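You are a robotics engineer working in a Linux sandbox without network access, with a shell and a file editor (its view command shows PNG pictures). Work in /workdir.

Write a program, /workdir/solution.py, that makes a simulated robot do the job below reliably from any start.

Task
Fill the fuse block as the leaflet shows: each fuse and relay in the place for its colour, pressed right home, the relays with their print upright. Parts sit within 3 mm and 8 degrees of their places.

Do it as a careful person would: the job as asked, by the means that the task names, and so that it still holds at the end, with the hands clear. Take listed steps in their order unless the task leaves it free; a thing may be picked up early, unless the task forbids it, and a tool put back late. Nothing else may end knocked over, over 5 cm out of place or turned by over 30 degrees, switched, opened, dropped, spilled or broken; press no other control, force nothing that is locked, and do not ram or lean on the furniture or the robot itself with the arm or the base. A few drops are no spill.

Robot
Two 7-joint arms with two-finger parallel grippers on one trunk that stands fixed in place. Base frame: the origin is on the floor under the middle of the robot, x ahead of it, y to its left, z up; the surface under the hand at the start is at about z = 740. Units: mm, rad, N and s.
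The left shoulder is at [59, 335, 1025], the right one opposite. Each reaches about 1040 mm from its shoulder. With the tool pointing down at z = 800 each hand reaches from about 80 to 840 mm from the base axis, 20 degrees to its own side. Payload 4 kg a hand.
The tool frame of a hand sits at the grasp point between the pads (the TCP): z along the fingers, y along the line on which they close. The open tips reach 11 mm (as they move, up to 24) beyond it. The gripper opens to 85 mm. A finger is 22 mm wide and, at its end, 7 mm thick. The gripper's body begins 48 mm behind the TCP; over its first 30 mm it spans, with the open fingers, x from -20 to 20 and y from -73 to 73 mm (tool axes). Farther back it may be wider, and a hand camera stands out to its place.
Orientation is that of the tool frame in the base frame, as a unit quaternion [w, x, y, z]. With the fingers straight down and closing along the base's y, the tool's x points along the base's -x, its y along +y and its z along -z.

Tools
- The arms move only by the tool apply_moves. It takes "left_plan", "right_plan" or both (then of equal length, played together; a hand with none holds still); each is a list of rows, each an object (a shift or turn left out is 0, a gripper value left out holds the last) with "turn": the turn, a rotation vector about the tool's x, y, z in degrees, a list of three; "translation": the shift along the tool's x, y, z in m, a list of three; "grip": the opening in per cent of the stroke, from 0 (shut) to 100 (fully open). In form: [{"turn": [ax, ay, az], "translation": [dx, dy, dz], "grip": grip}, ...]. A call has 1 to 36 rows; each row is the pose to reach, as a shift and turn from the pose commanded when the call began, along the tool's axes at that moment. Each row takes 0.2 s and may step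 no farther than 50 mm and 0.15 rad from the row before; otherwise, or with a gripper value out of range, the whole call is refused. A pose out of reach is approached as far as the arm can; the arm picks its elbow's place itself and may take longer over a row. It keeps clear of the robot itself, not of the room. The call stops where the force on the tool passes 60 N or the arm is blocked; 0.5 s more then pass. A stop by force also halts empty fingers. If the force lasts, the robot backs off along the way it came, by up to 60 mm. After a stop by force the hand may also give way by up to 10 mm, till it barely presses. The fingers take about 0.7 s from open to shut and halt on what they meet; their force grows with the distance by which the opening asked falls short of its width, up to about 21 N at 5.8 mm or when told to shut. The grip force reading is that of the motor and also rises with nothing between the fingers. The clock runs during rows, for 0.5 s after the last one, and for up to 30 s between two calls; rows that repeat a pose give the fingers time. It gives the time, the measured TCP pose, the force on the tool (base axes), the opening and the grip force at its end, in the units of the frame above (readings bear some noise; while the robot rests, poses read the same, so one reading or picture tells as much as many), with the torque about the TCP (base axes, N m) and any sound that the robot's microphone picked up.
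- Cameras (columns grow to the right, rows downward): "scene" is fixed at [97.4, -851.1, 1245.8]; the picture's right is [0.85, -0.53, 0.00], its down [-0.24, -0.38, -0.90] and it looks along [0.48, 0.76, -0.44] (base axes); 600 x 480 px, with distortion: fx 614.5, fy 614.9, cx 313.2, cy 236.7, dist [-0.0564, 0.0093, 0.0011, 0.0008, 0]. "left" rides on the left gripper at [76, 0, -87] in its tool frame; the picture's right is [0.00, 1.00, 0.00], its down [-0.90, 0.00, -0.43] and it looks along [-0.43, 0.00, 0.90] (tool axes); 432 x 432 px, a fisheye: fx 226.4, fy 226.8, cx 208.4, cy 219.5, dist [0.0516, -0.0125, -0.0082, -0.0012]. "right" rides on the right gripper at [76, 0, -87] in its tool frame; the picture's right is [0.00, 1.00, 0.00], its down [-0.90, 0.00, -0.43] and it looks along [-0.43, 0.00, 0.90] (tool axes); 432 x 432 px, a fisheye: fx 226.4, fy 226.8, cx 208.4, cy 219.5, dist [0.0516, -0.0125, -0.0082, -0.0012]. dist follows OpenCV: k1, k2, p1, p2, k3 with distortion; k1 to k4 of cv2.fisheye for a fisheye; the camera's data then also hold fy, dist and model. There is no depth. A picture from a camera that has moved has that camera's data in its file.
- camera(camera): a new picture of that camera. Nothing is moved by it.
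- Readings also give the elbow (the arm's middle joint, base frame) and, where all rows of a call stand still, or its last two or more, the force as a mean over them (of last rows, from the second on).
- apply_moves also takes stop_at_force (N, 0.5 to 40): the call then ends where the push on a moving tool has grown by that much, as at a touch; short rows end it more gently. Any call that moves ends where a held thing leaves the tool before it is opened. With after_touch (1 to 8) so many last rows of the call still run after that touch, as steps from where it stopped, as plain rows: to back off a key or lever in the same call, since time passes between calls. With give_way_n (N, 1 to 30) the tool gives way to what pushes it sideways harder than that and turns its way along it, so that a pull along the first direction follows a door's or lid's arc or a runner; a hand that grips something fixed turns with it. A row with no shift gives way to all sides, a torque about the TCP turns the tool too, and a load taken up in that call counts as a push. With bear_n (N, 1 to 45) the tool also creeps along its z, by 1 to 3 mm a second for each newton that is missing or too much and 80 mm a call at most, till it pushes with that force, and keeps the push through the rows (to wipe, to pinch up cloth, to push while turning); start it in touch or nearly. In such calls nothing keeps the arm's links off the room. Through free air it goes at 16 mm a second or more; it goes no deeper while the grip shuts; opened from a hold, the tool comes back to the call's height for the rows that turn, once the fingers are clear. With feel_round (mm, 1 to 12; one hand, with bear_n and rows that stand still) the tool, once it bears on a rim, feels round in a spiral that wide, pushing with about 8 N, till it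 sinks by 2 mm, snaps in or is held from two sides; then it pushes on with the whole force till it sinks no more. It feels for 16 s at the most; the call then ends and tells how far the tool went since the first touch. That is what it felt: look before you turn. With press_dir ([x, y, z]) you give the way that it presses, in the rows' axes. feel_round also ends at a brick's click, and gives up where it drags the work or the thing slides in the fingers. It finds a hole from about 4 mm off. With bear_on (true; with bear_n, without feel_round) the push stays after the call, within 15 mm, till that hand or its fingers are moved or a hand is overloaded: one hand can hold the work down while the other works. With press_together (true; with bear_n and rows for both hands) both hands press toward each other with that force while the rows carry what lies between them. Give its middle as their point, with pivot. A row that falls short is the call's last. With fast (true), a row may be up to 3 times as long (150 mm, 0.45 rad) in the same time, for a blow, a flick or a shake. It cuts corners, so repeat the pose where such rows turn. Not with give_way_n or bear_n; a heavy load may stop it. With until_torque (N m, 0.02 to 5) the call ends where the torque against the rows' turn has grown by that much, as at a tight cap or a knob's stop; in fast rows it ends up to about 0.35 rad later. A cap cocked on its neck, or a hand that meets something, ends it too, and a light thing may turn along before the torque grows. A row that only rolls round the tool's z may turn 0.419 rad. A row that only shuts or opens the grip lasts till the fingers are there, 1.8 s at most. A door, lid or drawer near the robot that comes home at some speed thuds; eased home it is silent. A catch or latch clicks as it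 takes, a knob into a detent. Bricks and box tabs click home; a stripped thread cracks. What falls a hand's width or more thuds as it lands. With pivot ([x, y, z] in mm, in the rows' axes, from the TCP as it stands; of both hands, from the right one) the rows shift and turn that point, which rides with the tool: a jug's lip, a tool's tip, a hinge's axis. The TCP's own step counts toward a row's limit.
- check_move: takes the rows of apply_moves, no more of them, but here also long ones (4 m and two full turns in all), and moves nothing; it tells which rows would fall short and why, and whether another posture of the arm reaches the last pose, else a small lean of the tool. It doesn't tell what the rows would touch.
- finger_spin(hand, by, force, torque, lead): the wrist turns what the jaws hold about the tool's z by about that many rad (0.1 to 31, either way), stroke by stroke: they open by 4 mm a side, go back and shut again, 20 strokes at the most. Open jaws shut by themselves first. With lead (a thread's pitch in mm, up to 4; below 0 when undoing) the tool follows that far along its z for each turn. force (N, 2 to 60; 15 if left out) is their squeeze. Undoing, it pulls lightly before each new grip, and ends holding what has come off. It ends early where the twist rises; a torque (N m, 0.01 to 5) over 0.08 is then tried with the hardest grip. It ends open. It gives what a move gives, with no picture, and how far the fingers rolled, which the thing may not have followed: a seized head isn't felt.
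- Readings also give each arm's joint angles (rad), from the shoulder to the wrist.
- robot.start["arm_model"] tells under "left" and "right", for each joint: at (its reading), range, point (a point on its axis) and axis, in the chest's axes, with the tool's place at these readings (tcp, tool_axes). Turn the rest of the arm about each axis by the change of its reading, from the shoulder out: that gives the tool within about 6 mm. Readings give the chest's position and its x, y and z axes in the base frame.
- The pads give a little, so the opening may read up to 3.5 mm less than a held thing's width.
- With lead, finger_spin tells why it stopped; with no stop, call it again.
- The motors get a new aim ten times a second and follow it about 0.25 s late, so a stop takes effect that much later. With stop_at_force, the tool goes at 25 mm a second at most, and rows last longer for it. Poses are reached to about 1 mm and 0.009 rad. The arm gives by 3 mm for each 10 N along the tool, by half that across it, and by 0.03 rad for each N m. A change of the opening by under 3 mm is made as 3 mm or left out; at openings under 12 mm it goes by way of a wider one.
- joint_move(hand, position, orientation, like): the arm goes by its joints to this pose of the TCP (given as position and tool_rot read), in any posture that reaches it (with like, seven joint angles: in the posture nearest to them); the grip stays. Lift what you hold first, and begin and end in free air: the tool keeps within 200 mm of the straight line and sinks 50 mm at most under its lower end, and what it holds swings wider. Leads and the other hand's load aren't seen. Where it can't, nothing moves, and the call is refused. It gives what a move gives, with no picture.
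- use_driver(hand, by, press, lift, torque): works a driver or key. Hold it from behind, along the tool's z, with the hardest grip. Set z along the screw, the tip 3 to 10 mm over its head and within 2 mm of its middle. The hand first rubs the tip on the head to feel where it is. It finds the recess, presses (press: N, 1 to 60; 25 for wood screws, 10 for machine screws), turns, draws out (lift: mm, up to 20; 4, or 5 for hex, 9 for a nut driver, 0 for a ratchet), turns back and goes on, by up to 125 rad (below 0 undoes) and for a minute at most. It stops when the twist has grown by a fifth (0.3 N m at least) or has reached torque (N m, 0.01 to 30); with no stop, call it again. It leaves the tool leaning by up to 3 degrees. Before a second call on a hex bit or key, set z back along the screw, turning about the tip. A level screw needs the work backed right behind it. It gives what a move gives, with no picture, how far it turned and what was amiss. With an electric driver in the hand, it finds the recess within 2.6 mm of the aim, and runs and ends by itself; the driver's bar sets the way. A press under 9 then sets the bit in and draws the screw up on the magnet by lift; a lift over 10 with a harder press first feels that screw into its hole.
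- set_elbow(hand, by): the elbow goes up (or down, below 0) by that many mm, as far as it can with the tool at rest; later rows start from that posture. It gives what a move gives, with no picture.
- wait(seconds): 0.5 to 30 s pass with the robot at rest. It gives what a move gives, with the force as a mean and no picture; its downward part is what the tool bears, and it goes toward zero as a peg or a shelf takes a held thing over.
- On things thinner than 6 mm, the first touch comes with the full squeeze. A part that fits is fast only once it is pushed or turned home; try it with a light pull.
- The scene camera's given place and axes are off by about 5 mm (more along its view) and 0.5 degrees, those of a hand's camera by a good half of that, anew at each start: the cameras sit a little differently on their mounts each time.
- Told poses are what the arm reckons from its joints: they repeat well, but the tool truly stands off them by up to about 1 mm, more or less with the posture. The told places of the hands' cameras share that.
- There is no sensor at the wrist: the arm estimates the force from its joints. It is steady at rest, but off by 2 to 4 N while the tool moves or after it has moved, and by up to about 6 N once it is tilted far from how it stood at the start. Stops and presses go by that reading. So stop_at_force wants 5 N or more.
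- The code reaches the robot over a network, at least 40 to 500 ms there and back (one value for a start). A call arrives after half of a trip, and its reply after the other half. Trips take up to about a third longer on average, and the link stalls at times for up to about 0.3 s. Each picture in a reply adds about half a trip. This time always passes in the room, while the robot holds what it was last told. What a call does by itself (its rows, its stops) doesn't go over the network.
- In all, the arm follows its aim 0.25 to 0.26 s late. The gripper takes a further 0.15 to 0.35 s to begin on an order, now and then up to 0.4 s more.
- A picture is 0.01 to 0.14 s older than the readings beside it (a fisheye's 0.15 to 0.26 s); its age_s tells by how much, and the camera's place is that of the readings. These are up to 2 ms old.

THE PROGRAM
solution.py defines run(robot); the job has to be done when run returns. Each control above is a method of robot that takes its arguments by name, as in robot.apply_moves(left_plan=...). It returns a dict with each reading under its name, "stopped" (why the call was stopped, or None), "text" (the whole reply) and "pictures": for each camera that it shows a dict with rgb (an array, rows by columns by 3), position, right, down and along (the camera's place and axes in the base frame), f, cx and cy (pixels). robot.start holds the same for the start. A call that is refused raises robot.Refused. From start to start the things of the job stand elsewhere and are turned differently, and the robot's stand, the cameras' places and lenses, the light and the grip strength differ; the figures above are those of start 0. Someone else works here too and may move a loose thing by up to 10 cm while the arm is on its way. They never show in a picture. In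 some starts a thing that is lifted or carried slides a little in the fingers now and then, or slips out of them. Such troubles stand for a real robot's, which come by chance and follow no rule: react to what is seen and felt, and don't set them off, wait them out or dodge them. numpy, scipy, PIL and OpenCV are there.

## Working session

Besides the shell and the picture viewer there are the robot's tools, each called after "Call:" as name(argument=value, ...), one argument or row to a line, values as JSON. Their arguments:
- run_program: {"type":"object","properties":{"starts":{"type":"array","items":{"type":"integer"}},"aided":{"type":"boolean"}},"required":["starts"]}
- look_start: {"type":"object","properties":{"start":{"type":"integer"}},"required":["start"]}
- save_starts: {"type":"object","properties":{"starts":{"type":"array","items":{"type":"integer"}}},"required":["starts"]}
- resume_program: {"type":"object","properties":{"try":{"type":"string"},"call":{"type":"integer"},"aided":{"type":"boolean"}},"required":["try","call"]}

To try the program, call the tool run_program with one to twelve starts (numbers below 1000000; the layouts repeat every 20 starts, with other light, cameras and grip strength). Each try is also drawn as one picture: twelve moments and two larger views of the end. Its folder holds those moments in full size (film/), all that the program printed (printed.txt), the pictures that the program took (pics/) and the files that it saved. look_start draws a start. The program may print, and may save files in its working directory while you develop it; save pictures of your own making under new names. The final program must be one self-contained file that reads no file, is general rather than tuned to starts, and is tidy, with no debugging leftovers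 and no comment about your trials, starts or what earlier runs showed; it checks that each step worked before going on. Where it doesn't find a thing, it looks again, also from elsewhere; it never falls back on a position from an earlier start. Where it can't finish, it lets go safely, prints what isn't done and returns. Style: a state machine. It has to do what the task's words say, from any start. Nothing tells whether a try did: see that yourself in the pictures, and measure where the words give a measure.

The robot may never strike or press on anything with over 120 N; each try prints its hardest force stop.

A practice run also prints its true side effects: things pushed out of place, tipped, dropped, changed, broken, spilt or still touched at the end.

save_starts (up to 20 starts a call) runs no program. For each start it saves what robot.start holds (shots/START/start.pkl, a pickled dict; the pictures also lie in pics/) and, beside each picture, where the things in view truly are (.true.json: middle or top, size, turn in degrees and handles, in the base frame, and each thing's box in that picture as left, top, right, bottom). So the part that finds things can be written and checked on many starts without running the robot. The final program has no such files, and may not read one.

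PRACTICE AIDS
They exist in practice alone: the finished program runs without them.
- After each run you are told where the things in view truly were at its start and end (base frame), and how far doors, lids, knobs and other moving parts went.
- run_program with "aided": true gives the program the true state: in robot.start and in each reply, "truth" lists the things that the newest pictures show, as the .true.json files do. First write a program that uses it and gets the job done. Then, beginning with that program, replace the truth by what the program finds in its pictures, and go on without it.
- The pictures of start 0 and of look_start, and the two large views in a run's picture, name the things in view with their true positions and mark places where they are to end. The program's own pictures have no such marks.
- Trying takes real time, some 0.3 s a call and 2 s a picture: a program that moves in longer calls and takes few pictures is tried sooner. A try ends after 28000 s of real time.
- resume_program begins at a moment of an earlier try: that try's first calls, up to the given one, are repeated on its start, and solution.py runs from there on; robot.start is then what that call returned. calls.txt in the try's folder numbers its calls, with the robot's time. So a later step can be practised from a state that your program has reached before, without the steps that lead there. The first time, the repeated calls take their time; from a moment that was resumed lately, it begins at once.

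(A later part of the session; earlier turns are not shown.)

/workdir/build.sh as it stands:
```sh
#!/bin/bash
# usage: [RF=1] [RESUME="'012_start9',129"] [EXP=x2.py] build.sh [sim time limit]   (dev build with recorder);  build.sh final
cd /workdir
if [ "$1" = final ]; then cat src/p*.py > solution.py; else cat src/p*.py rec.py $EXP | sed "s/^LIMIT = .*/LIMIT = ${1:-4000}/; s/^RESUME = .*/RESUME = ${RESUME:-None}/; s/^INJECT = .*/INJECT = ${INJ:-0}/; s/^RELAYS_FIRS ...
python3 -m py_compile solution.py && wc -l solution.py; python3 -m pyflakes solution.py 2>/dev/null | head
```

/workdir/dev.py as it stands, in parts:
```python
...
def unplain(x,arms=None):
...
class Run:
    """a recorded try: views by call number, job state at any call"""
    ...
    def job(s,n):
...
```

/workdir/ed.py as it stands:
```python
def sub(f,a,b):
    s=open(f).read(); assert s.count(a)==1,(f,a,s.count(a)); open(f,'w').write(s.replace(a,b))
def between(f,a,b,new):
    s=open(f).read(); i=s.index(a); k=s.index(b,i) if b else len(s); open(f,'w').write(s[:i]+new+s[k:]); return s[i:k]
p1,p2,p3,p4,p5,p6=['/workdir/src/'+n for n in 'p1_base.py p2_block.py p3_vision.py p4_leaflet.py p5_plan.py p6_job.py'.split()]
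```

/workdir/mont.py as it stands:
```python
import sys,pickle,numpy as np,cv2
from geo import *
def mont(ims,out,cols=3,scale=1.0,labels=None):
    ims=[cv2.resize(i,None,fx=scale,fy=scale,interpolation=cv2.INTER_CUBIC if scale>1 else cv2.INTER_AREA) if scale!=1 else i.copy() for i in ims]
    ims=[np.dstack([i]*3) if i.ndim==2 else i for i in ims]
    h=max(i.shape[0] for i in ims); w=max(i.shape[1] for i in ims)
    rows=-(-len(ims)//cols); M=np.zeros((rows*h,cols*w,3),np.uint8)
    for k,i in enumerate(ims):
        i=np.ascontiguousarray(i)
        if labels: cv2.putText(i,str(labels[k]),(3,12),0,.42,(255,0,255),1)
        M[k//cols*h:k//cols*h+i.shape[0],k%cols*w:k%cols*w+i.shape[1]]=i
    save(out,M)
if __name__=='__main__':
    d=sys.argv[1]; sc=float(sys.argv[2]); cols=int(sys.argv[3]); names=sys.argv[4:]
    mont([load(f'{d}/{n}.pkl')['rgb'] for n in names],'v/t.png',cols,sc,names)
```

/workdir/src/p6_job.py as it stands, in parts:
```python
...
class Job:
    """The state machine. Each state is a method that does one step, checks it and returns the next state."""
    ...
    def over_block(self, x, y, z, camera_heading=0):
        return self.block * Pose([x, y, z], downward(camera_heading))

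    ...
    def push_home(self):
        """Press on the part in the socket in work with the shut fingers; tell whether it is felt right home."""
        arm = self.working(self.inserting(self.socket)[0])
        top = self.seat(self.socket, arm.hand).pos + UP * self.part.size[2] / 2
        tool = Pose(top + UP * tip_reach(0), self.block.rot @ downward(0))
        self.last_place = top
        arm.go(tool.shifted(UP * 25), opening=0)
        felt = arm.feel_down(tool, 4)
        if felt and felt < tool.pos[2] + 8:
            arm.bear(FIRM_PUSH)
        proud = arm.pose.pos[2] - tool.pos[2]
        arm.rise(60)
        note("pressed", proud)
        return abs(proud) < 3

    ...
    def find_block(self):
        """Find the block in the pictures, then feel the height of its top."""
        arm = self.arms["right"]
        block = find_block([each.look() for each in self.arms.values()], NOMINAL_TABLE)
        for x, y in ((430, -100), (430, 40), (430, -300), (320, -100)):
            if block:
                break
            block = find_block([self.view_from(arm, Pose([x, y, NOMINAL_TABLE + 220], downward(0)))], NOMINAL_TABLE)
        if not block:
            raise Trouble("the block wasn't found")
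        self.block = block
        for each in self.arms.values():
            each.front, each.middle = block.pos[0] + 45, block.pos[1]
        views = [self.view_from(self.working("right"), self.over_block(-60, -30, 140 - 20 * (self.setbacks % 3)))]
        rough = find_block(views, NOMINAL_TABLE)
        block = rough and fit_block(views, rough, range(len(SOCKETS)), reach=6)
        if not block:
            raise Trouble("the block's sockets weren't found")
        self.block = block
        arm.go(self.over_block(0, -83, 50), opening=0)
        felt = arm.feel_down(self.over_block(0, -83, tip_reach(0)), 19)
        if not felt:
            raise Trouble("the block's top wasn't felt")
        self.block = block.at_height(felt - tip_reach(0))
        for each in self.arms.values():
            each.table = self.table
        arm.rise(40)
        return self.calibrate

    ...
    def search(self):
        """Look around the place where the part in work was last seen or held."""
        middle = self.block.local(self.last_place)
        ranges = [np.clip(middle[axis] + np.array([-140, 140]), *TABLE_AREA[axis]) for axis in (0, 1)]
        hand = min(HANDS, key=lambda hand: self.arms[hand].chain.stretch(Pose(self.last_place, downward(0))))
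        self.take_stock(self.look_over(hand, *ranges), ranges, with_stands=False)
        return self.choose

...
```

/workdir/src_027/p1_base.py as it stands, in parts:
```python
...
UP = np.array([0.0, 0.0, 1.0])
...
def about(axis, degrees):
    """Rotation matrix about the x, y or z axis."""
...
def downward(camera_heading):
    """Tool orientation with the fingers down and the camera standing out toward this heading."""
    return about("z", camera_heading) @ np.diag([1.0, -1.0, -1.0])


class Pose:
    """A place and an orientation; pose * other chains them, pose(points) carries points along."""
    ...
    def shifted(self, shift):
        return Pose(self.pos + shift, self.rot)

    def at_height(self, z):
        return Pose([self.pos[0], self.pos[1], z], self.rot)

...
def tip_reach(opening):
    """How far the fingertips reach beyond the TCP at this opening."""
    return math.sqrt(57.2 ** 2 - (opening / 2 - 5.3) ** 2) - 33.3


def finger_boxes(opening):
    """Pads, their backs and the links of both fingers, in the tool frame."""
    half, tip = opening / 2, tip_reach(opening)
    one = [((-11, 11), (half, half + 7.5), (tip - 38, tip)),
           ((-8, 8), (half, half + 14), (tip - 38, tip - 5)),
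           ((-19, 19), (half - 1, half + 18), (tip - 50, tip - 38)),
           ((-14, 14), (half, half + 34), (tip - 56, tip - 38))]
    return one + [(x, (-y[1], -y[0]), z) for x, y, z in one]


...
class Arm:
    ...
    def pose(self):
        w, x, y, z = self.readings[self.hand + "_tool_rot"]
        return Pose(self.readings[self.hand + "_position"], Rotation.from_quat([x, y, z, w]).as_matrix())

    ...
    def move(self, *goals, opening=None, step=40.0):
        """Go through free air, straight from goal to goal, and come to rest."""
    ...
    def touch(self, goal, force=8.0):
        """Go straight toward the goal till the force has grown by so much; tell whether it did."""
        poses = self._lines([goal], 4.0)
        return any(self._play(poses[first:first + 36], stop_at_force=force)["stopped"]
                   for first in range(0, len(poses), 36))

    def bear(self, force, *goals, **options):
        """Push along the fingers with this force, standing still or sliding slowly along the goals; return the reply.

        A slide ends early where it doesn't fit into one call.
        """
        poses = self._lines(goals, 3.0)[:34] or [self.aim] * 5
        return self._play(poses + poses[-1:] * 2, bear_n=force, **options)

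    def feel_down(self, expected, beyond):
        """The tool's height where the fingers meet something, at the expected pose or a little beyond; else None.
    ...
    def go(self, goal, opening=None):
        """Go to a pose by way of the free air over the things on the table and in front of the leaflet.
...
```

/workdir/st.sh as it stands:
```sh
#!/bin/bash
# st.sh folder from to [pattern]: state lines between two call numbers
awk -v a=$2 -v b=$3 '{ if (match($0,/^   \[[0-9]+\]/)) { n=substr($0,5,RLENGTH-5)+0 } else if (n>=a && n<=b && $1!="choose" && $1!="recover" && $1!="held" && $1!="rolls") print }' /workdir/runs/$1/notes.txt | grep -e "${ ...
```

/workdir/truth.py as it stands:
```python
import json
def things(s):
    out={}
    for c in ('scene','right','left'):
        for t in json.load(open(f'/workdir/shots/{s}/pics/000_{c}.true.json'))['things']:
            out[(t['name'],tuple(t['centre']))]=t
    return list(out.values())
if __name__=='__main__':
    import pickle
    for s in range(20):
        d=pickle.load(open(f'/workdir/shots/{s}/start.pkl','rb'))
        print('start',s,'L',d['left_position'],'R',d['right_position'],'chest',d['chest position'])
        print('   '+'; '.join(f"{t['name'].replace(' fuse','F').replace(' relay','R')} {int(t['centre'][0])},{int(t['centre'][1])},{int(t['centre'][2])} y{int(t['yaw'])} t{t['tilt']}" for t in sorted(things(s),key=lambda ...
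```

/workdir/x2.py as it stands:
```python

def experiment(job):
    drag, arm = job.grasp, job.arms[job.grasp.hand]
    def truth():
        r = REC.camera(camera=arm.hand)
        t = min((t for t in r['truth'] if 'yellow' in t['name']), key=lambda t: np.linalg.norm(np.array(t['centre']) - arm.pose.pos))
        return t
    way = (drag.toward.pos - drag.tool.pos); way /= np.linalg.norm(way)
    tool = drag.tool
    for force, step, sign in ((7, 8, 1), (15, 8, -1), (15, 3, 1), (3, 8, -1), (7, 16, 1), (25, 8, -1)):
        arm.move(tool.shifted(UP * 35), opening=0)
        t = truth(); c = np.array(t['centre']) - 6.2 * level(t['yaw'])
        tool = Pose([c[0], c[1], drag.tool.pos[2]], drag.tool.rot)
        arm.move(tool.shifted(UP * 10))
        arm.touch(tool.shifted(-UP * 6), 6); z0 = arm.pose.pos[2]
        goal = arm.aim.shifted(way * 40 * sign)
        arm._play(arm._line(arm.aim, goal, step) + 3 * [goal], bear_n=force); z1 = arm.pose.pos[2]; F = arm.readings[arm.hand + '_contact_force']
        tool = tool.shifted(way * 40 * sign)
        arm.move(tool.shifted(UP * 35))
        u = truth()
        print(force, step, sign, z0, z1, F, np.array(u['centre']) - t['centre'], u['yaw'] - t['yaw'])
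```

Call:
run_program(
  starts=[41,4,23,25],
  aided=true,
)

```text
start 41: the program ran to its end; ended at 511 s after 306 calls; force stops 3, the hardest at 67 N; side effects: none; picture: runs/028_start41/film.png
truly, at the start (base frame, mm): orange fuse middle [540.0, 280.0, 765.0], turned 90.0 degrees; yellow fuse middle [454.0, 406.0, 744.0], turned 150.0 degrees; red fuse middle [501.0, 180.0, 744.0], turned 111.0 degrees; green fuse middle [522.0, 500.0, 744.0], turned 142.0 degrees; blue fuse middle [637.0, 371.0, 744.0], turned 68.0 degrees; green fuse middle [382.0, 194.0, 744.0], turned 176.0 degrees; blue fuse middle [354.0, 372.0, 744.0], turned -79.0 degrees; yellow fuse middle [380.0, 248.0, 744.0], turned 61.0 degrees; orange fuse middle [375.0, 300.0, 744.0], turned 0.0 degrees; red fuse middle [489.0, 380.0, 744.0], turned 13.0 degrees; grey relay middle [462.0, -316.0, 754.0], turned 20.0 degrees; white relay middle [352.0, -193.0, 754.0], turned -63.0 degrees; white relay middle [614.0, -304.0, 754.0], turned -38.0 degrees; grey relay middle [522.0, -217.0, 754.0], turned -39.0 degrees; fuse stand middle [540.0, 280.0, 750.0], turned -90.0 degrees; fuse stand middle [440.0, 280.0, 750.0], turned -90.0 degrees
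truly, at the end (base frame, mm): orange fuse middle [540.0, 280.0, 765.0], turned 90.0 degrees; yellow fuse middle [454.0, 406.0, 744.0], turned 150.0 degrees; red fuse middle [501.0, 180.0, 744.0], turned 111.0 degrees; green fuse middle [522.0, 500.0, 744.0], turned 142.0 degrees; blue fuse middle [637.0, 371.0, 744.0], turned 68.0 degrees; green fuse middle [382.0, 194.0, 744.0], turned 176.0 degrees; blue fuse middle [354.0, 372.0, 744.0], turned -79.0 degrees; yellow fuse middle [380.0, 248.0, 744.0], turned 61.0 degrees; orange fuse middle [375.0, 300.0, 744.0], turned 0.0 degrees; red fuse middle [489.0, 380.0, 744.0], turned 13.0 degrees; grey relay middle [462.0, -316.0, 754.0], turned 20.0 degrees; white relay middle [352.0, -193.0, 754.0], turned -63.0 degrees; white relay middle [614.0, -304.0, 754.0], turned -38.0 degrees; grey relay middle [522.0, -217.0, 754.0], turned -39.0 degrees; relay stand middle [416.0, -251.0, 750.0], turned -61.0 degrees; relay stand middle [540.0, -305.0, 750.0], turned -90.0 degrees
0 hard [[' at 60 N '], [' at 60 N '], [' at 67 N ']] z [798.  798.  798.1 798.2 798.4] op (0.0, 35.9) (0.0, 36.4)
4 hard [] z [798.2 798.3 798.4 798.5 807. ] op (3.8, 0.0) (3.8, 0.1)
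calls 306 sim 511.1 real 531 cpu 6

start 4: the program ran to its end; ended at 387 s after 304 calls; force stops 3, the hardest at 70 N; side effects: none; picture: runs/028_start4/film.png
truly, at the start (base frame, mm): orange fuse middle [590.0, 180.0, 765.0], turned 90.0 degrees; yellow fuse middle [404.0, 145.0, 744.0], turned -58.0 degrees; red fuse middle [551.0, 50.0, 747.0], turned 140.0 degrees; green fuse middle [403.0, 252.0, 744.0], turned 124.0 degrees; blue fuse middle [611.0, 326.0, 744.0], turned 5.0 degrees; green fuse middle [543.0, 140.0, 744.0], turned -102.0 degrees; blue fuse middle [448.0, 183.0, 744.0], turned 82.0 degrees; yellow fuse middle [440.0, -58.0, 744.0], turned -16.0 degrees; orange fuse middle [404.0, 74.0, 744.0], turned -101.0 degrees; red fuse middle [543.0, 183.0, 744.0], turned -171.0 degrees; grey relay middle [444.0, -429.0, 754.0], turned -88.0 degrees; white relay middle [445.0, -302.0, 754.0], turned 146.0 degrees; white relay middle [550.0, -497.0, 754.0], turned 173.0 degrees; grey relay middle [729.0, -413.0, 754.0], turned -167.0 degrees; fuse stand middle [490.0, 180.0, 750.0], turned -90.0 degrees; fuse stand middle [590.0, 180.0, 750.0], turned -90.0 degrees
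truly, at the end (base frame, mm): orange fuse middle [590.0, 180.0, 765.0], turned 90.0 degrees; yellow fuse middle [404.0, 145.0, 744.0], turned -58.0 degrees; red fuse middle [551.0, 50.0, 747.0], turned 140.0 degrees; green fuse middle [403.0, 252.0, 744.0], turned 124.0 degrees; blue fuse middle [611.0, 326.0, 744.0], turned 5.0 degrees; green fuse middle [543.0, 140.0, 744.0], turned -102.0 degrees; blue fuse middle [448.0, 183.0, 744.0], turned 82.0 degrees; yellow fuse middle [440.0, -58.0, 744.0], turned -16.0 degrees; orange fuse middle [404.0, 74.0, 744.0], turned -101.0 degrees; red fuse middle [543.0, 183.0, 744.0], turned -171.0 degrees; grey relay middle [444.0, -429.0, 754.0], turned -88.0 degrees; white relay middle [445.0, -302.0, 754.0], turned 146.0 degrees; white relay middle [550.0, -497.0, 754.0], turned 173.0 degrees; grey relay middle [729.0, -413.0, 754.0], turned -167.0 degrees; relay stand middle [490.0, -405.0, 750.0], turned -90.0 degrees; relay stand middle [674.0, -411.0, 750.0], turned -121.0 degrees
0 hard [[' at 60 N ']] z [797.7 797.9 797.9 798.  800.8] op (0.0, 28.5) (0.0, 28.1)
4 hard [[' at 60 N '], [' at 70 N ']] z [797.9 798.1 798.2 798.2 798.4] op (4.0, 0.1) (4.0, 0.0)
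calls 304 sim 387.3 real 441 cpu 6

start 23: the program ran to its end; ended at 449 s after 302 calls; force stops 3, the hardest at 63 N; side effects: none; picture: runs/028_start23/film.png
truly, at the start (base frame, mm): orange fuse middle [499.0, 259.0, 744.0], turned 79.0 degrees; yellow fuse middle [359.0, 226.0, 744.0], turned 86.0 degrees; red fuse middle [617.0, 203.0, 744.0], turned -59.0 degrees; green fuse middle [432.0, 384.0, 744.0], turned -12.0 degrees; blue fuse middle [566.0, 364.0, 744.0], turned 56.0 degrees; green fuse middle [566.0, 210.0, 765.0], turned 95.0 degrees; blue fuse middle [370.0, 318.0, 744.0], turned -45.0 degrees; yellow fuse middle [412.0, 32.0, 744.0], turned 131.0 degrees; orange fuse middle [344.0, 89.0, 744.0], turned -93.0 degrees; red fuse middle [508.0, 410.0, 744.0], turned -136.0 degrees; grey relay middle [368.0, -419.0, 754.0], turned 34.0 degrees; white relay middle [364.0, -263.0, 754.0], turned -126.0 degrees; white relay middle [580.0, -468.0, 754.0], turned 146.0 degrees; grey relay middle [510.0, -254.0, 754.0], turned 66.0 degrees; fuse stand middle [440.0, 230.0, 750.0], turned -90.0 degrees; fuse stand middle [563.0, 246.0, 750.0], turned -85.0 degrees
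truly, at the end (base frame, mm): orange fuse middle [499.0, 259.0, 744.0], turned 79.0 degrees; yellow fuse middle [359.0, 226.0, 744.0], turned 86.0 degrees; red fuse middle [617.0, 203.0, 744.0], turned -59.0 degrees; green fuse middle [432.0, 384.0, 744.0], turned -12.0 degrees; blue fuse middle [566.0, 364.0, 744.0], turned 56.0 degrees; green fuse middle [566.0, 210.0, 765.0], turned 95.0 degrees; blue fuse middle [370.0, 318.0, 744.0], turned -45.0 degrees; yellow fuse middle [412.0, 32.0, 744.0], turned 131.0 degrees; orange fuse middle [344.0, 89.0, 744.0], turned -93.0 degrees; red fuse middle [508.0, 410.0, 744.0], turned -136.0 degrees; grey relay middle [368.0, -419.0, 754.0], turned 34.0 degrees; white relay middle [364.0, -263.0, 754.0], turned -126.0 degrees; white relay middle [580.0, -468.0, 754.0], turned 146.0 degrees; grey relay middle [510.0, -254.0, 754.0], turned 66.0 degrees; fuse stand middle [440.0, 230.0, 750.0], turned -90.0 degrees; fuse leaflet middle [730.0, -56.0, 873.0], turned -88.0 degrees
0 hard [[' at 63 N '], [' at 60 N '], [' at 60 N ']] z [797.8 797.9 797.9 798.  800.4] op (0.0, 17.3) (0.0, 18.0)
4 hard [] z [798.  798.1 798.2 798.3 798.5] op (4.1, 0.2) (4.1, 0.0)
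calls 302 sim 448.4 real 488 cpu 6

start 25: the program ran to its end; ended at 382 s after 296 calls; force stops 5, the hardest at 86 N; side effects: none; picture: runs/028_start25/film.png
truly, at the start (base frame, mm): orange fuse middle [602.0, 295.0, 744.0], turned 174.0 degrees; yellow fuse middle [308.0, 203.0, 744.0], turned 96.0 degrees; red fuse middle [535.0, 166.0, 744.0], turned 146.0 degrees; green fuse middle [293.0, 347.0, 744.0], turned -115.0 degrees; blue fuse middle [436.0, 353.0, 744.0], turned -154.0 degrees; green fuse middle [590.0, 231.0, 744.0], turned -159.0 degrees; blue fuse middle [376.0, 138.0, 744.0], turned 72.0 degrees; yellow fuse middle [408.0, 169.0, 744.0], turned -15.0 degrees; orange fuse middle [434.0, 230.0, 744.0], turned -178.0 degrees; red fuse middle [646.0, 348.0, 744.0], turned 106.0 degrees; grey relay middle [450.0, -421.0, 754.0], turned 135.0 degrees; white relay middle [315.0, -268.0, 768.0], turned 87.0 degrees; white relay middle [576.0, -302.0, 754.0], turned -74.0 degrees; grey relay middle [505.0, -218.0, 754.0], turned 87.0 degrees; fuse stand middle [490.0, 280.0, 750.0], turned -90.0 degrees; fuse stand middle [390.0, 280.0, 750.0], turned -90.0 degrees
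truly, at the end (base frame, mm): orange fuse middle [602.0, 295.0, 744.0], turned 174.0 degrees; yellow fuse middle [308.0, 203.0, 744.0], turned 96.0 degrees; red fuse middle [535.0, 166.0, 744.0], turned 146.0 degrees; green fuse middle [293.0, 347.0, 744.0], turned -115.0 degrees; blue fuse middle [436.0, 353.0, 744.0], turned -154.0 degrees; green fuse middle [590.0, 231.0, 744.0], turned -159.0 degrees; blue fuse middle [376.0, 138.0, 744.0], turned 72.0 degrees; yellow fuse middle [408.0, 169.0, 744.0], turned -15.0 degrees; orange fuse middle [434.0, 230.0, 744.0], turned -178.0 degrees; red fuse middle [646.0, 348.0, 744.0], turned 106.0 degrees; grey relay middle [450.0, -421.0, 754.0], turned 135.0 degrees; white relay middle [315.0, -268.0, 768.0], turned 87.0 degrees; white relay middle [576.0, -302.0, 754.0], turned -74.0 degrees; grey relay middle [505.0, -218.0, 754.0], turned 87.0 degrees; fuse leaflet middle [695.0, -50.0, 873.0], turned -90.0 degrees; relay stand middle [490.0, -305.0, 750.0], turned -90.0 degrees
0 hard [[' at 60 N ']] z [797.8 798.  798.  798.1 798.2] op (0.0, 28.7) (0.0, 28.5)
4 hard [[' at 60 N '], [' at 60 N '], [' at 60 N '], [' at 86 N ']] z [798.1 798.2 798.3 798.4 799. ] op (4.0, 0.0) (4.0, 0.1)
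calls 296 sim 381.5 real 447 cpu 6
```

```bash
cd /workdir && python3 - <<'E'
from dev import *
import re
for s in (41,4,23,25):
    r=Run(f'028_start{s}'); j=r.job(300) if False else None
    blk=unplain([x for x in r.states if x[2].get('block')][-1][2]['block']) if any(x[2].get('block') for x in r.states) else None
    R=dict(r.log[0][2])
    for n,(name,kw,x) in enumerate(r.log):
        if name=='apply_moves' and 'refused' not in x:
            st=x.get('stopped') or ''
            if 'passed its' in st:
                kind='bear' if 'bear_n' in kw else 'touch' if 'stop_at_force' in kw else 'move'
                print(s,n,kind,len(kw['right_plan']),re.search(r'row \d+',st).group(),re.search(r'at \d+ N',st).group(),'op',R['right_opening'],R['right_position'],x['right_position'],R['right_contact_force'],x['right_contact_force'])
        if name!='camera' and 'refused' not in x: R.update(x)
E
```

```text
41 63 touch 9 row 6 at 60 N op 0.0 [531.7, -106.5, 812.2] [531.4, -106.3, 798.4] [-1.1, -0.6, 0.6] [-1.6, 0.1, 2.4]
41 80 bear 5 row 1 at 60 N op 0.0 [531.7, -102.9, 798.3] [531.9, -103.2, 798.3] [-1.9, -0.8, 1.2] [-1.2, -1.2, 1.7]
41 173 bear 5 row 1 at 67 N op 0.0 [533.4, -102.9, 798.0] [533.4, -103.1, 798.0] [-1.8, -1.3, 2.1] [-1.8, -1.3, 2.0]
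4 91 bear 5 row 4 at 60 N op 4.0 [580.8, -205.8, 798.2] [586.9, -205.7, 798.2] [0.4, 1.2, 3.2] [1.9, 0.7, 2.6]
4 205 bear 5 row 4 at 60 N op 0.0 [579.8, -203.1, 798.1] [585.7, -203.4, 797.8] [2.2, -0.3, 2.8] [0.7, -0.9, 2.3]
4 287 bear 5 row 5 at 70 N op 4.0 [583.3, -201.6, 798.2] [590.3, -201.0, 798.1] [-0.8, 1.2, 2.0] [-1.3, 1.4, 3.6]
23 33 bear 5 row 1 at 63 N op 0.0 [532.4, -153.3, 797.8] [533.7, -154.8, 797.9] [-0.3, -0.5, 1.6] [-4.1, 0.0, 14.1]
23 188 bear 5 row 5 at 60 N op 0.0 [533.0, -155.2, 797.9] [540.5, -154.8, 798.0] [0.2, -0.2, 2.7] [1.7, -0.3, 2.5]
23 203 bear 5 row 5 at 60 N op 0.0 [529.0, -153.5, 798.0] [534.9, -153.6, 798.0] [0.2, -0.4, 2.6] [1.9, -0.4, 2.4]
25 55 bear 5 row 1 at 60 N op 0.0 [482.4, -96.7, 798.1] [482.5, -96.6, 798.1] [0.2, -1.4, 1.4] [-1.5, -2.0, 3.8]
25 86 bear 5 row 4 at 60 N op 4.0 [482.7, -101.9, 798.5] [487.0, -101.8, 798.2] [-0.4, -1.5, 2.0] [0.1, -2.4, 3.0]
25 148 touch 9 row 6 at 60 N op 4.0 [481.2, -99.1, 812.6] [480.8, -98.9, 798.3] [0.5, -1.2, 0.8] [-1.1, -3.7, 3.0]
25 229 move 2 row 1 at 60 N op 4.0 [485.7, -101.0, 798.5] [485.7, -100.9, 798.5] [-0.2, -2.3, 1.6] [-1.8, -1.1, 1.7]
25 240 bear 5 row 4 at 86 N op 4.0 [483.8, -101.4, 798.4] [487.2, -100.8, 798.3] [-1.4, -3.4, 1.7] [-2.8, -3.6, 2.1]
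```

```bash
cd /workdir && cat > x9.py <<'E'

_calibrate = Job.calibrate
def calibrate(self):
    arm = self.arms['right']; rng = np.random.default_rng(1); res = collections.defaultdict(list)
    for tilt in ((0, 4), (4, 4), (0, 10), (6, 0)):
        def at(x, y, z): return self.over_block(x, y, z) * Pose(rot=about('x', tilt[0]) @ about('y', tilt[1]))
        arm.move(at(0, -83, 50))
        for k in range(22):
            x, y = rng.uniform(-3, 3), -83 + rng.uniform(-3, 3)
            n0 = len(REC.log)
            try:
                arm.move(at(x, y, 34))
                arm.touch(at(x, y, 5), 6); z = arm.pose.pos[2]
                arm.bear(10, arm.aim.shifted([8, 0, 0]))
            except Trouble: z = 0; arm.aim = arm.pose
            hard = [l[2]['stopped'].split('limit')[1][:9] for l in REC.log[n0:] if 'passed its' in (l[2].get('stopped') or '')]
            res[tilt].append((z - self.block.pos[2] - tip_reach(0), hard))
    for o, v in res.items():
        zs = [a[0] for a in v if a[0] > -100]
        print(o, 'hard', [a[1] for a in v if a[1]], 'z', np.round(np.percentile(zs, [0, 25, 50, 75, 100]), 1))
    raise RuntimeError('dev time')
Job.calibrate = calibrate
E
EXP=x9.py ./build.sh
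```

```text
2138 solution.py
```

Call:
run_program(
  starts=[41,23,25],
  aided=true,
)

```text
start 41: the program ran to its end; ended at 587 s after 350 calls; force stops 2, the hardest at 73 N; side effects: none; picture: runs/029_start41/film.png
truly, at the start (base frame, mm): orange fuse middle [540.0, 280.0, 765.0], turned 90.0 degrees; yellow fuse middle [454.0, 406.0, 744.0], turned 150.0 degrees; red fuse middle [501.0, 180.0, 744.0], turned 111.0 degrees; green fuse middle [522.0, 500.0, 744.0], turned 142.0 degrees; blue fuse middle [637.0, 371.0, 744.0], turned 68.0 degrees; green fuse middle [382.0, 194.0, 744.0], turned 176.0 degrees; blue fuse middle [354.0, 372.0, 744.0], turned -79.0 degrees; yellow fuse middle [380.0, 248.0, 744.0], turned 61.0 degrees; orange fuse middle [375.0, 300.0, 744.0], turned 0.0 degrees; red fuse middle [489.0, 380.0, 744.0], turned 13.0 degrees; grey relay middle [462.0, -316.0, 754.0], turned 20.0 degrees; white relay middle [352.0, -193.0, 754.0], turned -63.0 degrees; white relay middle [614.0, -304.0, 754.0], turned -38.0 degrees; grey relay middle [522.0, -217.0, 754.0], turned -39.0 degrees; fuse stand middle [540.0, 280.0, 750.0], turned -90.0 degrees; fuse stand middle [440.0, 280.0, 750.0], turned -90.0 degrees
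truly, at the end (base frame, mm): orange fuse middle [540.0, 280.0, 765.0], turned 90.0 degrees; yellow fuse middle [454.0, 406.0, 744.0], turned 150.0 degrees; red fuse middle [501.0, 180.0, 744.0], turned 111.0 degrees; green fuse middle [522.0, 500.0, 744.0], turned 142.0 degrees; blue fuse middle [637.0, 371.0, 744.0], turned 68.0 degrees; green fuse middle [382.0, 194.0, 744.0], turned 176.0 degrees; blue fuse middle [354.0, 372.0, 744.0], turned -79.0 degrees; yellow fuse middle [380.0, 248.0, 744.0], turned 61.0 degrees; orange fuse middle [375.0, 300.0, 744.0], turned 0.0 degrees; red fuse middle [489.0, 380.0, 744.0], turned 13.0 degrees; grey relay middle [462.0, -316.0, 754.0], turned 20.0 degrees; white relay middle [352.0, -193.0, 754.0], turned -63.0 degrees; white relay middle [614.0, -304.0, 754.0], turned -38.0 degrees; grey relay middle [522.0, -217.0, 754.0], turned -39.0 degrees; relay stand middle [416.0, -251.0, 750.0], turned -61.0 degrees; relay stand middle [540.0, -305.0, 750.0], turned -90.0 degrees
(0, 4) hard [] z [0.5 0.6 0.6 0.8 0.9]
(4, 4) hard [] z [0.5 0.8 0.8 0.9 1. ]
(0, 10) hard [] z [1.3 1.4 1.5 1.6 1.7]
(6, 0) hard [[' at 73 N '], [' at 60 N ']] z [-0.   0.1  0.2  0.3  0.5]
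calls 350 sim 586.9 real 599 cpu 5

start 23: the program ran to its end; ended at 507 s after 342 calls; force stops 0; side effects: none; picture: runs/029_start23/film.png
truly, at the start (base frame, mm): orange fuse middle [499.0, 259.0, 744.0], turned 79.0 degrees; yellow fuse middle [359.0, 226.0, 744.0], turned 86.0 degrees; red fuse middle [617.0, 203.0, 744.0], turned -59.0 degrees; green fuse middle [432.0, 384.0, 744.0], turned -12.0 degrees; blue fuse middle [566.0, 364.0, 744.0], turned 56.0 degrees; green fuse middle [566.0, 210.0, 765.0], turned 95.0 degrees; blue fuse middle [370.0, 318.0, 744.0], turned -45.0 degrees; yellow fuse middle [412.0, 32.0, 744.0], turned 131.0 degrees; orange fuse middle [344.0, 89.0, 744.0], turned -93.0 degrees; red fuse middle [508.0, 410.0, 744.0], turned -136.0 degrees; grey relay middle [368.0, -419.0, 754.0], turned 34.0 degrees; white relay middle [364.0, -263.0, 754.0], turned -126.0 degrees; white relay middle [580.0, -468.0, 754.0], turned 146.0 degrees; grey relay middle [510.0, -254.0, 754.0], turned 66.0 degrees; fuse stand middle [440.0, 230.0, 750.0], turned -90.0 degrees; fuse stand middle [563.0, 246.0, 750.0], turned -85.0 degrees
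truly, at the end (base frame, mm): orange fuse middle [499.0, 259.0, 744.0], turned 79.0 degrees; yellow fuse middle [359.0, 226.0, 744.0], turned 86.0 degrees; red fuse middle [617.0, 203.0, 744.0], turned -59.0 degrees; green fuse middle [432.0, 384.0, 744.0], turned -12.0 degrees; blue fuse middle [566.0, 364.0, 744.0], turned 56.0 degrees; green fuse middle [566.0, 210.0, 765.0], turned 95.0 degrees; blue fuse middle [370.0, 318.0, 744.0], turned -45.0 degrees; yellow fuse middle [412.0, 32.0, 744.0], turned 131.0 degrees; orange fuse middle [344.0, 89.0, 744.0], turned -93.0 degrees; red fuse middle [508.0, 410.0, 744.0], turned -136.0 degrees; grey relay middle [368.0, -419.0, 754.0], turned 34.0 degrees; white relay middle [364.0, -263.0, 754.0], turned -126.0 degrees; white relay middle [580.0, -468.0, 754.0], turned 146.0 degrees; grey relay middle [510.0, -254.0, 754.0], turned 66.0 degrees; fuse stand middle [440.0, 230.0, 750.0], turned -90.0 degrees; fuse leaflet middle [730.0, -56.0, 873.0], turned -88.0 degrees
(0, 4) hard [] z [0.6 0.7 0.8 0.8 1. ]
(4, 4) hard [] z [0.9 0.9 1.  1.  1.2]
(0, 10) hard [] z [1.4 1.5 1.6 1.7 1.7]
(6, 0) hard [] z [0.2 0.4 0.4 0.5 0.5]
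calls 342 sim 506.8 real 528 cpu 5

start 25: the program ran to its end; ended at 437 s after 336 calls; force stops 1, the hardest at 60 N; side effects: none; picture: runs/029_start25/film.png
truly, at the start (base frame, mm): orange fuse middle [602.0, 295.0, 744.0], turned 174.0 degrees; yellow fuse middle [308.0, 203.0, 744.0], turned 96.0 degrees; red fuse middle [535.0, 166.0, 744.0], turned 146.0 degrees; green fuse middle [293.0, 347.0, 744.0], turned -115.0 degrees; blue fuse middle [436.0, 353.0, 744.0], turned -154.0 degrees; green fuse middle [590.0, 231.0, 744.0], turned -159.0 degrees; blue fuse middle [376.0, 138.0, 744.0], turned 72.0 degrees; yellow fuse middle [408.0, 169.0, 744.0], turned -15.0 degrees; orange fuse middle [434.0, 230.0, 744.0], turned -178.0 degrees; red fuse middle [646.0, 348.0, 744.0], turned 106.0 degrees; grey relay middle [450.0, -421.0, 754.0], turned 135.0 degrees; white relay middle [315.0, -268.0, 768.0], turned 87.0 degrees; white relay middle [576.0, -302.0, 754.0], turned -74.0 degrees; grey relay middle [505.0, -218.0, 754.0], turned 87.0 degrees; fuse stand middle [490.0, 280.0, 750.0], turned -90.0 degrees; fuse stand middle [390.0, 280.0, 750.0], turned -90.0 degrees
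truly, at the end (base frame, mm): orange fuse middle [602.0, 295.0, 744.0], turned 174.0 degrees; yellow fuse middle [308.0, 203.0, 744.0], turned 96.0 degrees; red fuse middle [535.0, 166.0, 744.0], turned 146.0 degrees; green fuse middle [293.0, 347.0, 744.0], turned -115.0 degrees; blue fuse middle [436.0, 353.0, 744.0], turned -154.0 degrees; green fuse middle [590.0, 231.0, 744.0], turned -159.0 degrees; blue fuse middle [376.0, 138.0, 744.0], turned 72.0 degrees; yellow fuse middle [408.0, 169.0, 744.0], turned -15.0 degrees; orange fuse middle [434.0, 230.0, 744.0], turned -178.0 degrees; red fuse middle [646.0, 348.0, 744.0], turned 106.0 degrees; grey relay middle [450.0, -421.0, 754.0], turned 135.0 degrees; white relay middle [315.0, -268.0, 768.0], turned 87.0 degrees; white relay middle [576.0, -302.0, 754.0], turned -74.0 degrees; grey relay middle [505.0, -218.0, 754.0], turned 87.0 degrees; fuse leaflet middle [695.0, -50.0, 873.0], turned -90.0 degrees; relay stand middle [490.0, -305.0, 750.0], turned -90.0 degrees
(0, 4) hard [] z [0.5 0.6 0.7 0.7 0.8]
(4, 4) hard [] z [0.6 0.8 0.9 0.9 1.2]
(0, 10) hard [] z [1.4 1.5 1.6 1.6 1.8]
(6, 0) hard [[' at 60 N ']] z [-0.   0.2  0.2  0.3  0.5]
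calls 336 sim 436.8 real 495 cpu 5
```

```bash
cd /workdir && export OMP_NUM_THREADS=1; cat > e.py <<'E'
from ed import *
sub(p1,'''def finger_boxes(opening):''','''def poking(point, rot):
    """The tool's pose with an edge of the shut fingertips on this point; laid flat, they would chatter on a hard top."""
    return Pose(point, rot @ downward(0) @ about("y", 4)) * Pose([11, 0, -tip_reach(0)])


def finger_boxes(opening):''')
sub(p6,'''        tool = Pose(top + UP * tip_reach(0), self.block.rot @ downward(0))
''','''        tool = poking(top, self.block.rot)
''')
sub(p6,'''        arm.go(self.over_block(0, -83, 50), opening=0)
        felt = arm.feel_down(self.over_block(0, -83, tip_reach(0)), 19)
''','''        tool = poking(block([-11, -83, 0]), block.rot)
        arm.go(tool.shifted(UP * 26), opening=0)
        felt = arm.feel_down(tool, 19)
''')
sub(p6,"block.at_height(felt - tip_reach(0))","block.shifted(UP * (felt - tool.pos[2]))")
E
python3 e.py; for s in 45 48 49 51; do echo == $s; ./st.sh 027_start$s 0 2000 | grep -B2 -A4 "slipped" | cut -c1-125; done; ./st.sh 027_start44 0 2000 | grep -B3 -A5 "slid off" | cut -c1-125
```

```text
== 45
pick n225 green s10 at [327 388.1 744.3] pins [-4 -9 -1] sc 2.68 pass left cost 1.3 op 41.0 h -115
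hand_over n228 green s10 at [327 388.1 744.3] pins [-4 -9 -1] sc 2.68 held [-6.5 -0 20.5] [57 -0 3]
TROUBLE the part has slipped out of the fingers
search n234 green s10 at [327 388.1 744.3] pins [-4 -9 -1] sc 2.68
approach n247 green s10 at [374.9 135.4 751.7] pins [-2 -10 -1] sc 2.25 pass left cost 1.3 op 41.0 h -104
pick n253 green s10 at [374.9 135.7 750.8] pins [-2 -10 -0] sc 2.50 pass left cost 1.3 op 41.0 h -103
hand_over n256 green s10 at [374.9 135.7 750.8] pins [-2 -10 -0] sc 2.50 held [-5.6 0 20.4] [57 0 0]
== 48
pick n164 green s10 at [397.8 335.3 744 ] pins [3 -9 -1] sc 2.72 pass left cost 1.3 op 41.0 h -72
hand_over n167 green s10 at [397.8 335.3 744 ] pins [3 -9 -1] sc 2.72 held [-5.7 -0 20.1] [57 -0 3]
TROUBLE the part has slipped out of the fingers
search n173 green s10 at [397.8 335.3 744 ] pins [3 -9 -1] sc 2.72
approach n186 green s10 at [413.1 227.1 744 ] pins [-4 9 -1] sc 2.18 pass left cost 1.3 op 41.0 h 116
pick n192 green s10 at [413.1 226.6 744 ] pins [-4 9 -1] sc 2.62 pass left cost 1.3 op 41.0 h 116
hand_over n195 green s10 at [413.1 226.6 744 ] pins [-4 9 -1] sc 2.62 held [-5.9 -0 20.5] [57 0 3]
--
approach n630 white s13 at [513.6 -293 753.7] pins [10 -2 0] sc 1.45 shift right cost 7.7 op 40.0 h -10
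pick n635 white s13 at [513.8 -293.2 753.7] pins [10 -2 -0] sc 1.72 shift right cost 7.7 op 40.0 h -10
TROUBLE the part has slipped out of the fingers
search n641 white s13 at [513.8 -293.2 753.7] pins [10 -2 -0] sc 1.72
approach n653 white s13 at [513.3 -295.6 753.7] pins [10 -2 0] sc 1.55 shift right cost 6.9 op 40.0 h -10
pick n658 white s13 at [513.2 -295.5 753.7] pins [10 -2 0] sc 1.70 shift right cost 6.9 op 40.0 h -10
lay_down n661 white s13 at [513.2 -295.5 753.7] pins [10 -2 0] sc 1.70 held [-6 -0 18.6] [57 -0 0]
== 49
pick n369 blue s1 at [441.3 382.9 744.2] pins [3 -10 -1] sc 2.73 shift left cost 6.3 op 41.0 h -74
lay_down n372 blue s1 at [441.3 382.9 744.2] pins [3 -10 -1] sc 2.73 held [-5.9 0 20.8] [57 -0 3]
TROUBLE the part has slipped out of the fingers
search n377 blue s1 at [441.3 382.9 744.2] pins [3 -10 -1] sc 2.73
approach n390 blue s1 at [443.6 394.4 744.2] pins [-9 4 -1] sc 2.17 shift left cost 6.2 op 41.0 h -25
pick n396 blue s1 at [443.6 394.8 744.2] pins [-9 4 -1] sc 2.39 shift left cost 6.2 op 41.0 h -25
lay_down n399 blue s1 at [443.6 394.8 744.2] pins [-9 4 -1] sc 2.39 held [6.3 0 19.8] [-57 0 3]
--
pick n461 blue s11 at [638.9 520 744.2] pins [-10 -0 -1] sc 2.72 pass left cost 1.5 op 41.0 h -177
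hand_over n464 blue s11 at [638.9 520 744.2] pins [-10 -0 -1] sc 2.72 held [-5.8 0 20.5] [57 0 3]
TROUBLE the part has slipped out of the fingers
search n468 blue s11 at [638.9 520 744.2] pins [-10 -0 -1] sc 2.72
approach n481 blue s11 at [511.8 41.8 744.2] pins [-0 10 -1] sc 2.45 pass left cost 1.4 op 41.0 h 91
pick n487 blue s11 at [512.1 41.6 744.2] pins [-0 10 -1] sc 2.61 pass left cost 1.4 op 41.0 h 91
hand_over n490 blue s11 at [512.1 41.6 744.2] pins [-0 10 -1] sc 2.61 held [-5.9 0 20 ] [57 0 3]
== 51
pick n219 orange s3 at [540.3 279.9 771.8] pins [-0 -0 -10] sc 1.33 insert left cost 0.3 op 20.0 h -1
insert n222 orange s3 at [540.3 279.9 771.8] pins [-0 -0 -10] sc 1.33 held [0.1 -0 19.7] [-0 0 57]
TROUBLE the part has slipped out of the fingers
search n226 orange s3 at [540.3 279.9 771.8] pins [-0 -0 -10] sc 1.33
approach n238 orange s3 at [375.7 172.4 744.5] pins [7 -7 -1] sc 1.50 pass left cost 1.5 op 41.0 h -44
pick n244 orange s3 at [375 171.9 744.5] pins [7 -7 -1] sc 2.05 pass left cost 1.3 op 41.0 h -43
hand_over n247 orange s3 at [375 171.9 744.5] pins [7 -7 -1] sc 2.05 held [-5.7 0 19.7] [57 0 3]
drag n364 red s9 at [559.8 48.6 747.6] pins [-7 -7 -0] sc 2.20 drag left cost 12.3 op 0.0 h 43
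approach n368 red s9 at [560 68.2 747.6] pins [-7 -7 -0] sc 2.20 pass left cost 2.5 op 41.0 h -137
drag n377 red s9 at [559.3 52.8 744.7] pins [-7 -7 -1] sc 2.62 drag left cost 13.0 op 0.0 h 42
TROUBLE the fingers slid off the red fuse
search n384 red s9 at [559.3 52.8 744.7] pins [-7 -7 -1] sc 2.62
approach n398 red s9 at [545.2 66.2 754.9] pins [-0 -10 -0] sc 1.60 shift left cost 6.4 op 20.0 h 87
pick n404 red s9 at [545.4 65.6 754.9] pins [-0 -10 0] sc 1.79 shift left cost 6.4 op 20.0 h 88
lay_down n407 red s9 at [545.4 65.6 754.9] pins [-0 -10 0] sc 1.79 held [6.1 0 19.2] [-57 0 0]
search n413 red s9 at [545.4 65.6 754.9] pins [-0 -10 0] sc 1.79
```

```bash
cd /workdir && export OMP_NUM_THREADS=1; ./st.sh 027_start45 0 2000 | grep "blue\|^survey\|TROUBLE" | cut -c1-125 | head -14;  ./st.sh 027_start51 0 2000 | grep -B2 -A5 "isn't where" | cut -c1-125; ./st.sh 027_start40 0 2000 | grep -B1 -A3 "isn't where" | cut -c1-125; cat t43.py; for s in $(seq 40 51); do echo -n "$s: "; grep -E "^(drag|lay_down|press|show|search|survey) " runs/027_start$s/notes.txt | cut -d' ' -f1 | sort | uniq -c | tr -s ' \n' ' '; echo; done
```

```text
survey n39 
TROUBLE the part has slipped out of the fingers
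approach n426 blue s1 at [442.9 355.7 744.3] pins [-9 -4 -1] sc 2.29 pass left cost 2.6 op 41.0 h -154
pick n433 blue s1 at [442.8 355.7 744.3] pins [-9 -4 -1] sc 2.63 pass left cost 2.5 op 41.0 h -154
hand_over n436 blue s1 at [442.8 355.7 744.3] pins [-9 -4 -1] sc 2.63 held [-3.1 0 20.4] [57 -0 3]
inspect n449 blue s1 at [442.8 355.7 744.3] pins [-9 -4 -1] sc 2.63 held [0.3 -0 19.6] [0 -0 57]
insert n452 blue s1 at [442.8 355.7 744.3] pins [-9 -4 -1] sc 2.63 held [0.3 -0 19.6] [0 -0 57]
verify n463 blue s1 at [442.8 355.7 744.3] pins [-9 -4 -1] sc 2.63
survey n464 blue s11 at [448.8 67.8 784.2] pins [0 0 -10] sc 2.63
approach n514 blue s11 at [375.8 129.5 744.3] pins [4 9 -1] sc 2.22 pass left cost 2.0 op 41.0 h 67
pick n520 blue s11 at [375.8 129.4 744.3] pins [4 9 -1] sc 2.68 pass left cost 2.0 op 41.0 h 68
hand_over n523 blue s11 at [375.8 129.4 744.3] pins [4 9 -1] sc 2.68 held [-5.7 0 20.4] [57 -0 3]
inspect n533 blue s11 at [375.8 129.4 744.3] pins [4 9 -1] sc 2.68 held [-0.3 -0 19.2] [-0 -0 57]
insert n536 blue s11 at [375.8 129.4 744.3] pins [4 9 -1] sc 2.68 held [-0.3 -0 19.2] [-0 -0 57]
seated 5 1.13
approach n605 white s13 at [579.9 -374.9 754.2] pins [-9 -5 0] sc 1.50 drag right cost 12.2 op 0.0 h 27
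TROUBLE the white relay isn't where it was
search n611 white s13 at [579.9 -374.9 754.2] pins [-9 -5 0] sc 1.50
approach n625 white s13 at [555.6 -436.2 754.2] pins [-9 -5 -0] sc 1.56 pass right cost 1.4 op 40.0 h -152
pick n631 white s13 at [555.3 -436.2 754.2] pins [-9 -5 -0] sc 1.82 pass right cost 1.4 op 40.0 h -151
hand_over n634 white s13 at [555.3 -436.2 754.2] pins [-9 -5 -0] sc 1.82 held [-6.2 0 18.8] [57 0 0]
inspect n645 white s13 at [555.3 -436.2 754.2] pins [-9 -5 -0] sc 1.82 held [0.3 0 18.9] [0 0 57]
approach n289 red s9 at [680.5 170.8 744.8] pins [7 -7 -1] sc 2.04 pass left cost 1.9 op 41.0 h -42
TROUBLE the red fuse isn't where it was
search n296 red s9 at [680.5 170.8 744.8] pins [7 -7 -1] sc 2.04
approach n310 red s9 at [764.1 158.6 744.8] pins [7 -7 -1] sc 1.98 drag left cost 12.8 op 0.0 h -41
drag n317 red s9 at [763.4 158.2 744.8] pins [7 -7 -1] sc 2.42 drag left cost 12.8 op 0.0 h -41
"""slips: where, how far the part went"""
from dev import *
runs=0
for f in sorted(glob.glob('runs/01[4-9]_start*/log.pkl')+glob.glob('runs/0[2-9]*_start*/log.pkl')):
    if sys.argv[1:] and not any(a in f for a in sys.argv[1:]): continue
    r=Run(os.path.dirname(f)); runs+=1
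    for n,(name,kw,x) in enumerate(r.log):
        if 'left the tool' in (x.get('stopped') or ''):
            st=r.state(n); j=r.job(n); h=kw.get('hand') or ('left' if 'left_plan' in kw else 'right')
            nm=str(j.part); a=j.arms[h]; p=(a.pose*j.held).pos if j.held else a.pose.pos
            before=[t for t in r.log[st[1]][2].get('truth') or [] if t['name']==nm]
            T=[t for m in range(n+1,min(n+14,len(r.log))) for t in r.log[m][2].get('truth') or [] if t['name']==nm and (t['centre'][2]<760 or t['tilt']>5)]
            t=min(T,key=lambda t:np.linalg.norm(np.array(t['centre'])-p),default=None)
            print(f[5:-8].ljust(12),st[0].ljust(9),name[:5],nm.ljust(12),'at',np.round(j.block.local(p)+(0,0,34)).astype(int),'->',t and (np.round(j.block.local(t['centre'])+(0,0,34)).astype(int),t['tilt'],round(math.dist(t['centre'][:2],p[:2]))))
print(runs)
40:  6 drag 3 lay_down 1 press 4 search 1 survey 
41:  2 drag 1 search 1 survey 
42:  2 drag 1 press 1 show 1 survey 
43:  3 drag 1 lay_down 1 press 1 search 1 survey 
44:  7 drag 5 lay_down 7 search 1 survey 
45:  2 drag 1 search 1 show 2 survey 
46:  3 drag 1 lay_down 1 search 1 show 1 survey 
47:  2 drag 1 lay_down 1 search 1 survey 
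48:  2 drag 3 lay_down 5 search 1 show 1 survey 
49:  4 lay_down 5 search 1 show 1 survey 
50:  2 drag 2 lay_down 2 press 2 search 1 show 1 survey 
51:  4 drag 2 search 1 survey 
```

```bash
cd /workdir && ls runs/027_start49/film | tail -4; ls runs/027_start49/pics/*.png | sort -t/ -k4 -n | tail -4; python3 - <<'E'
import cv2,glob,os,numpy as np
ims=[]
for s in (44,49):
    fs=sorted(glob.glob(f'/workdir/runs/027_start{s}/pics/*.png'),key=lambda x:int(os.path.basename(x).split('_')[0]))
    ims.append(np.hstack([cv2.resize(cv2.imread(f)[20:330,30:400],None,fx=1.5,fy=1.5,interpolation=cv2.INTER_CUBIC) for f in fs[-2:]]))
cv2.imwrite('/tmp/o.png',np.vstack(ims))
E
```

```text
08_814s.png
09_952s.png
10_1124s.png
11_1293s.png
runs/027_start49/pics/707_left.png
runs/027_start49/pics/710_left.png
runs/027_start49/pics/712_left.png
runs/027_start49/pics/716_right.png
```

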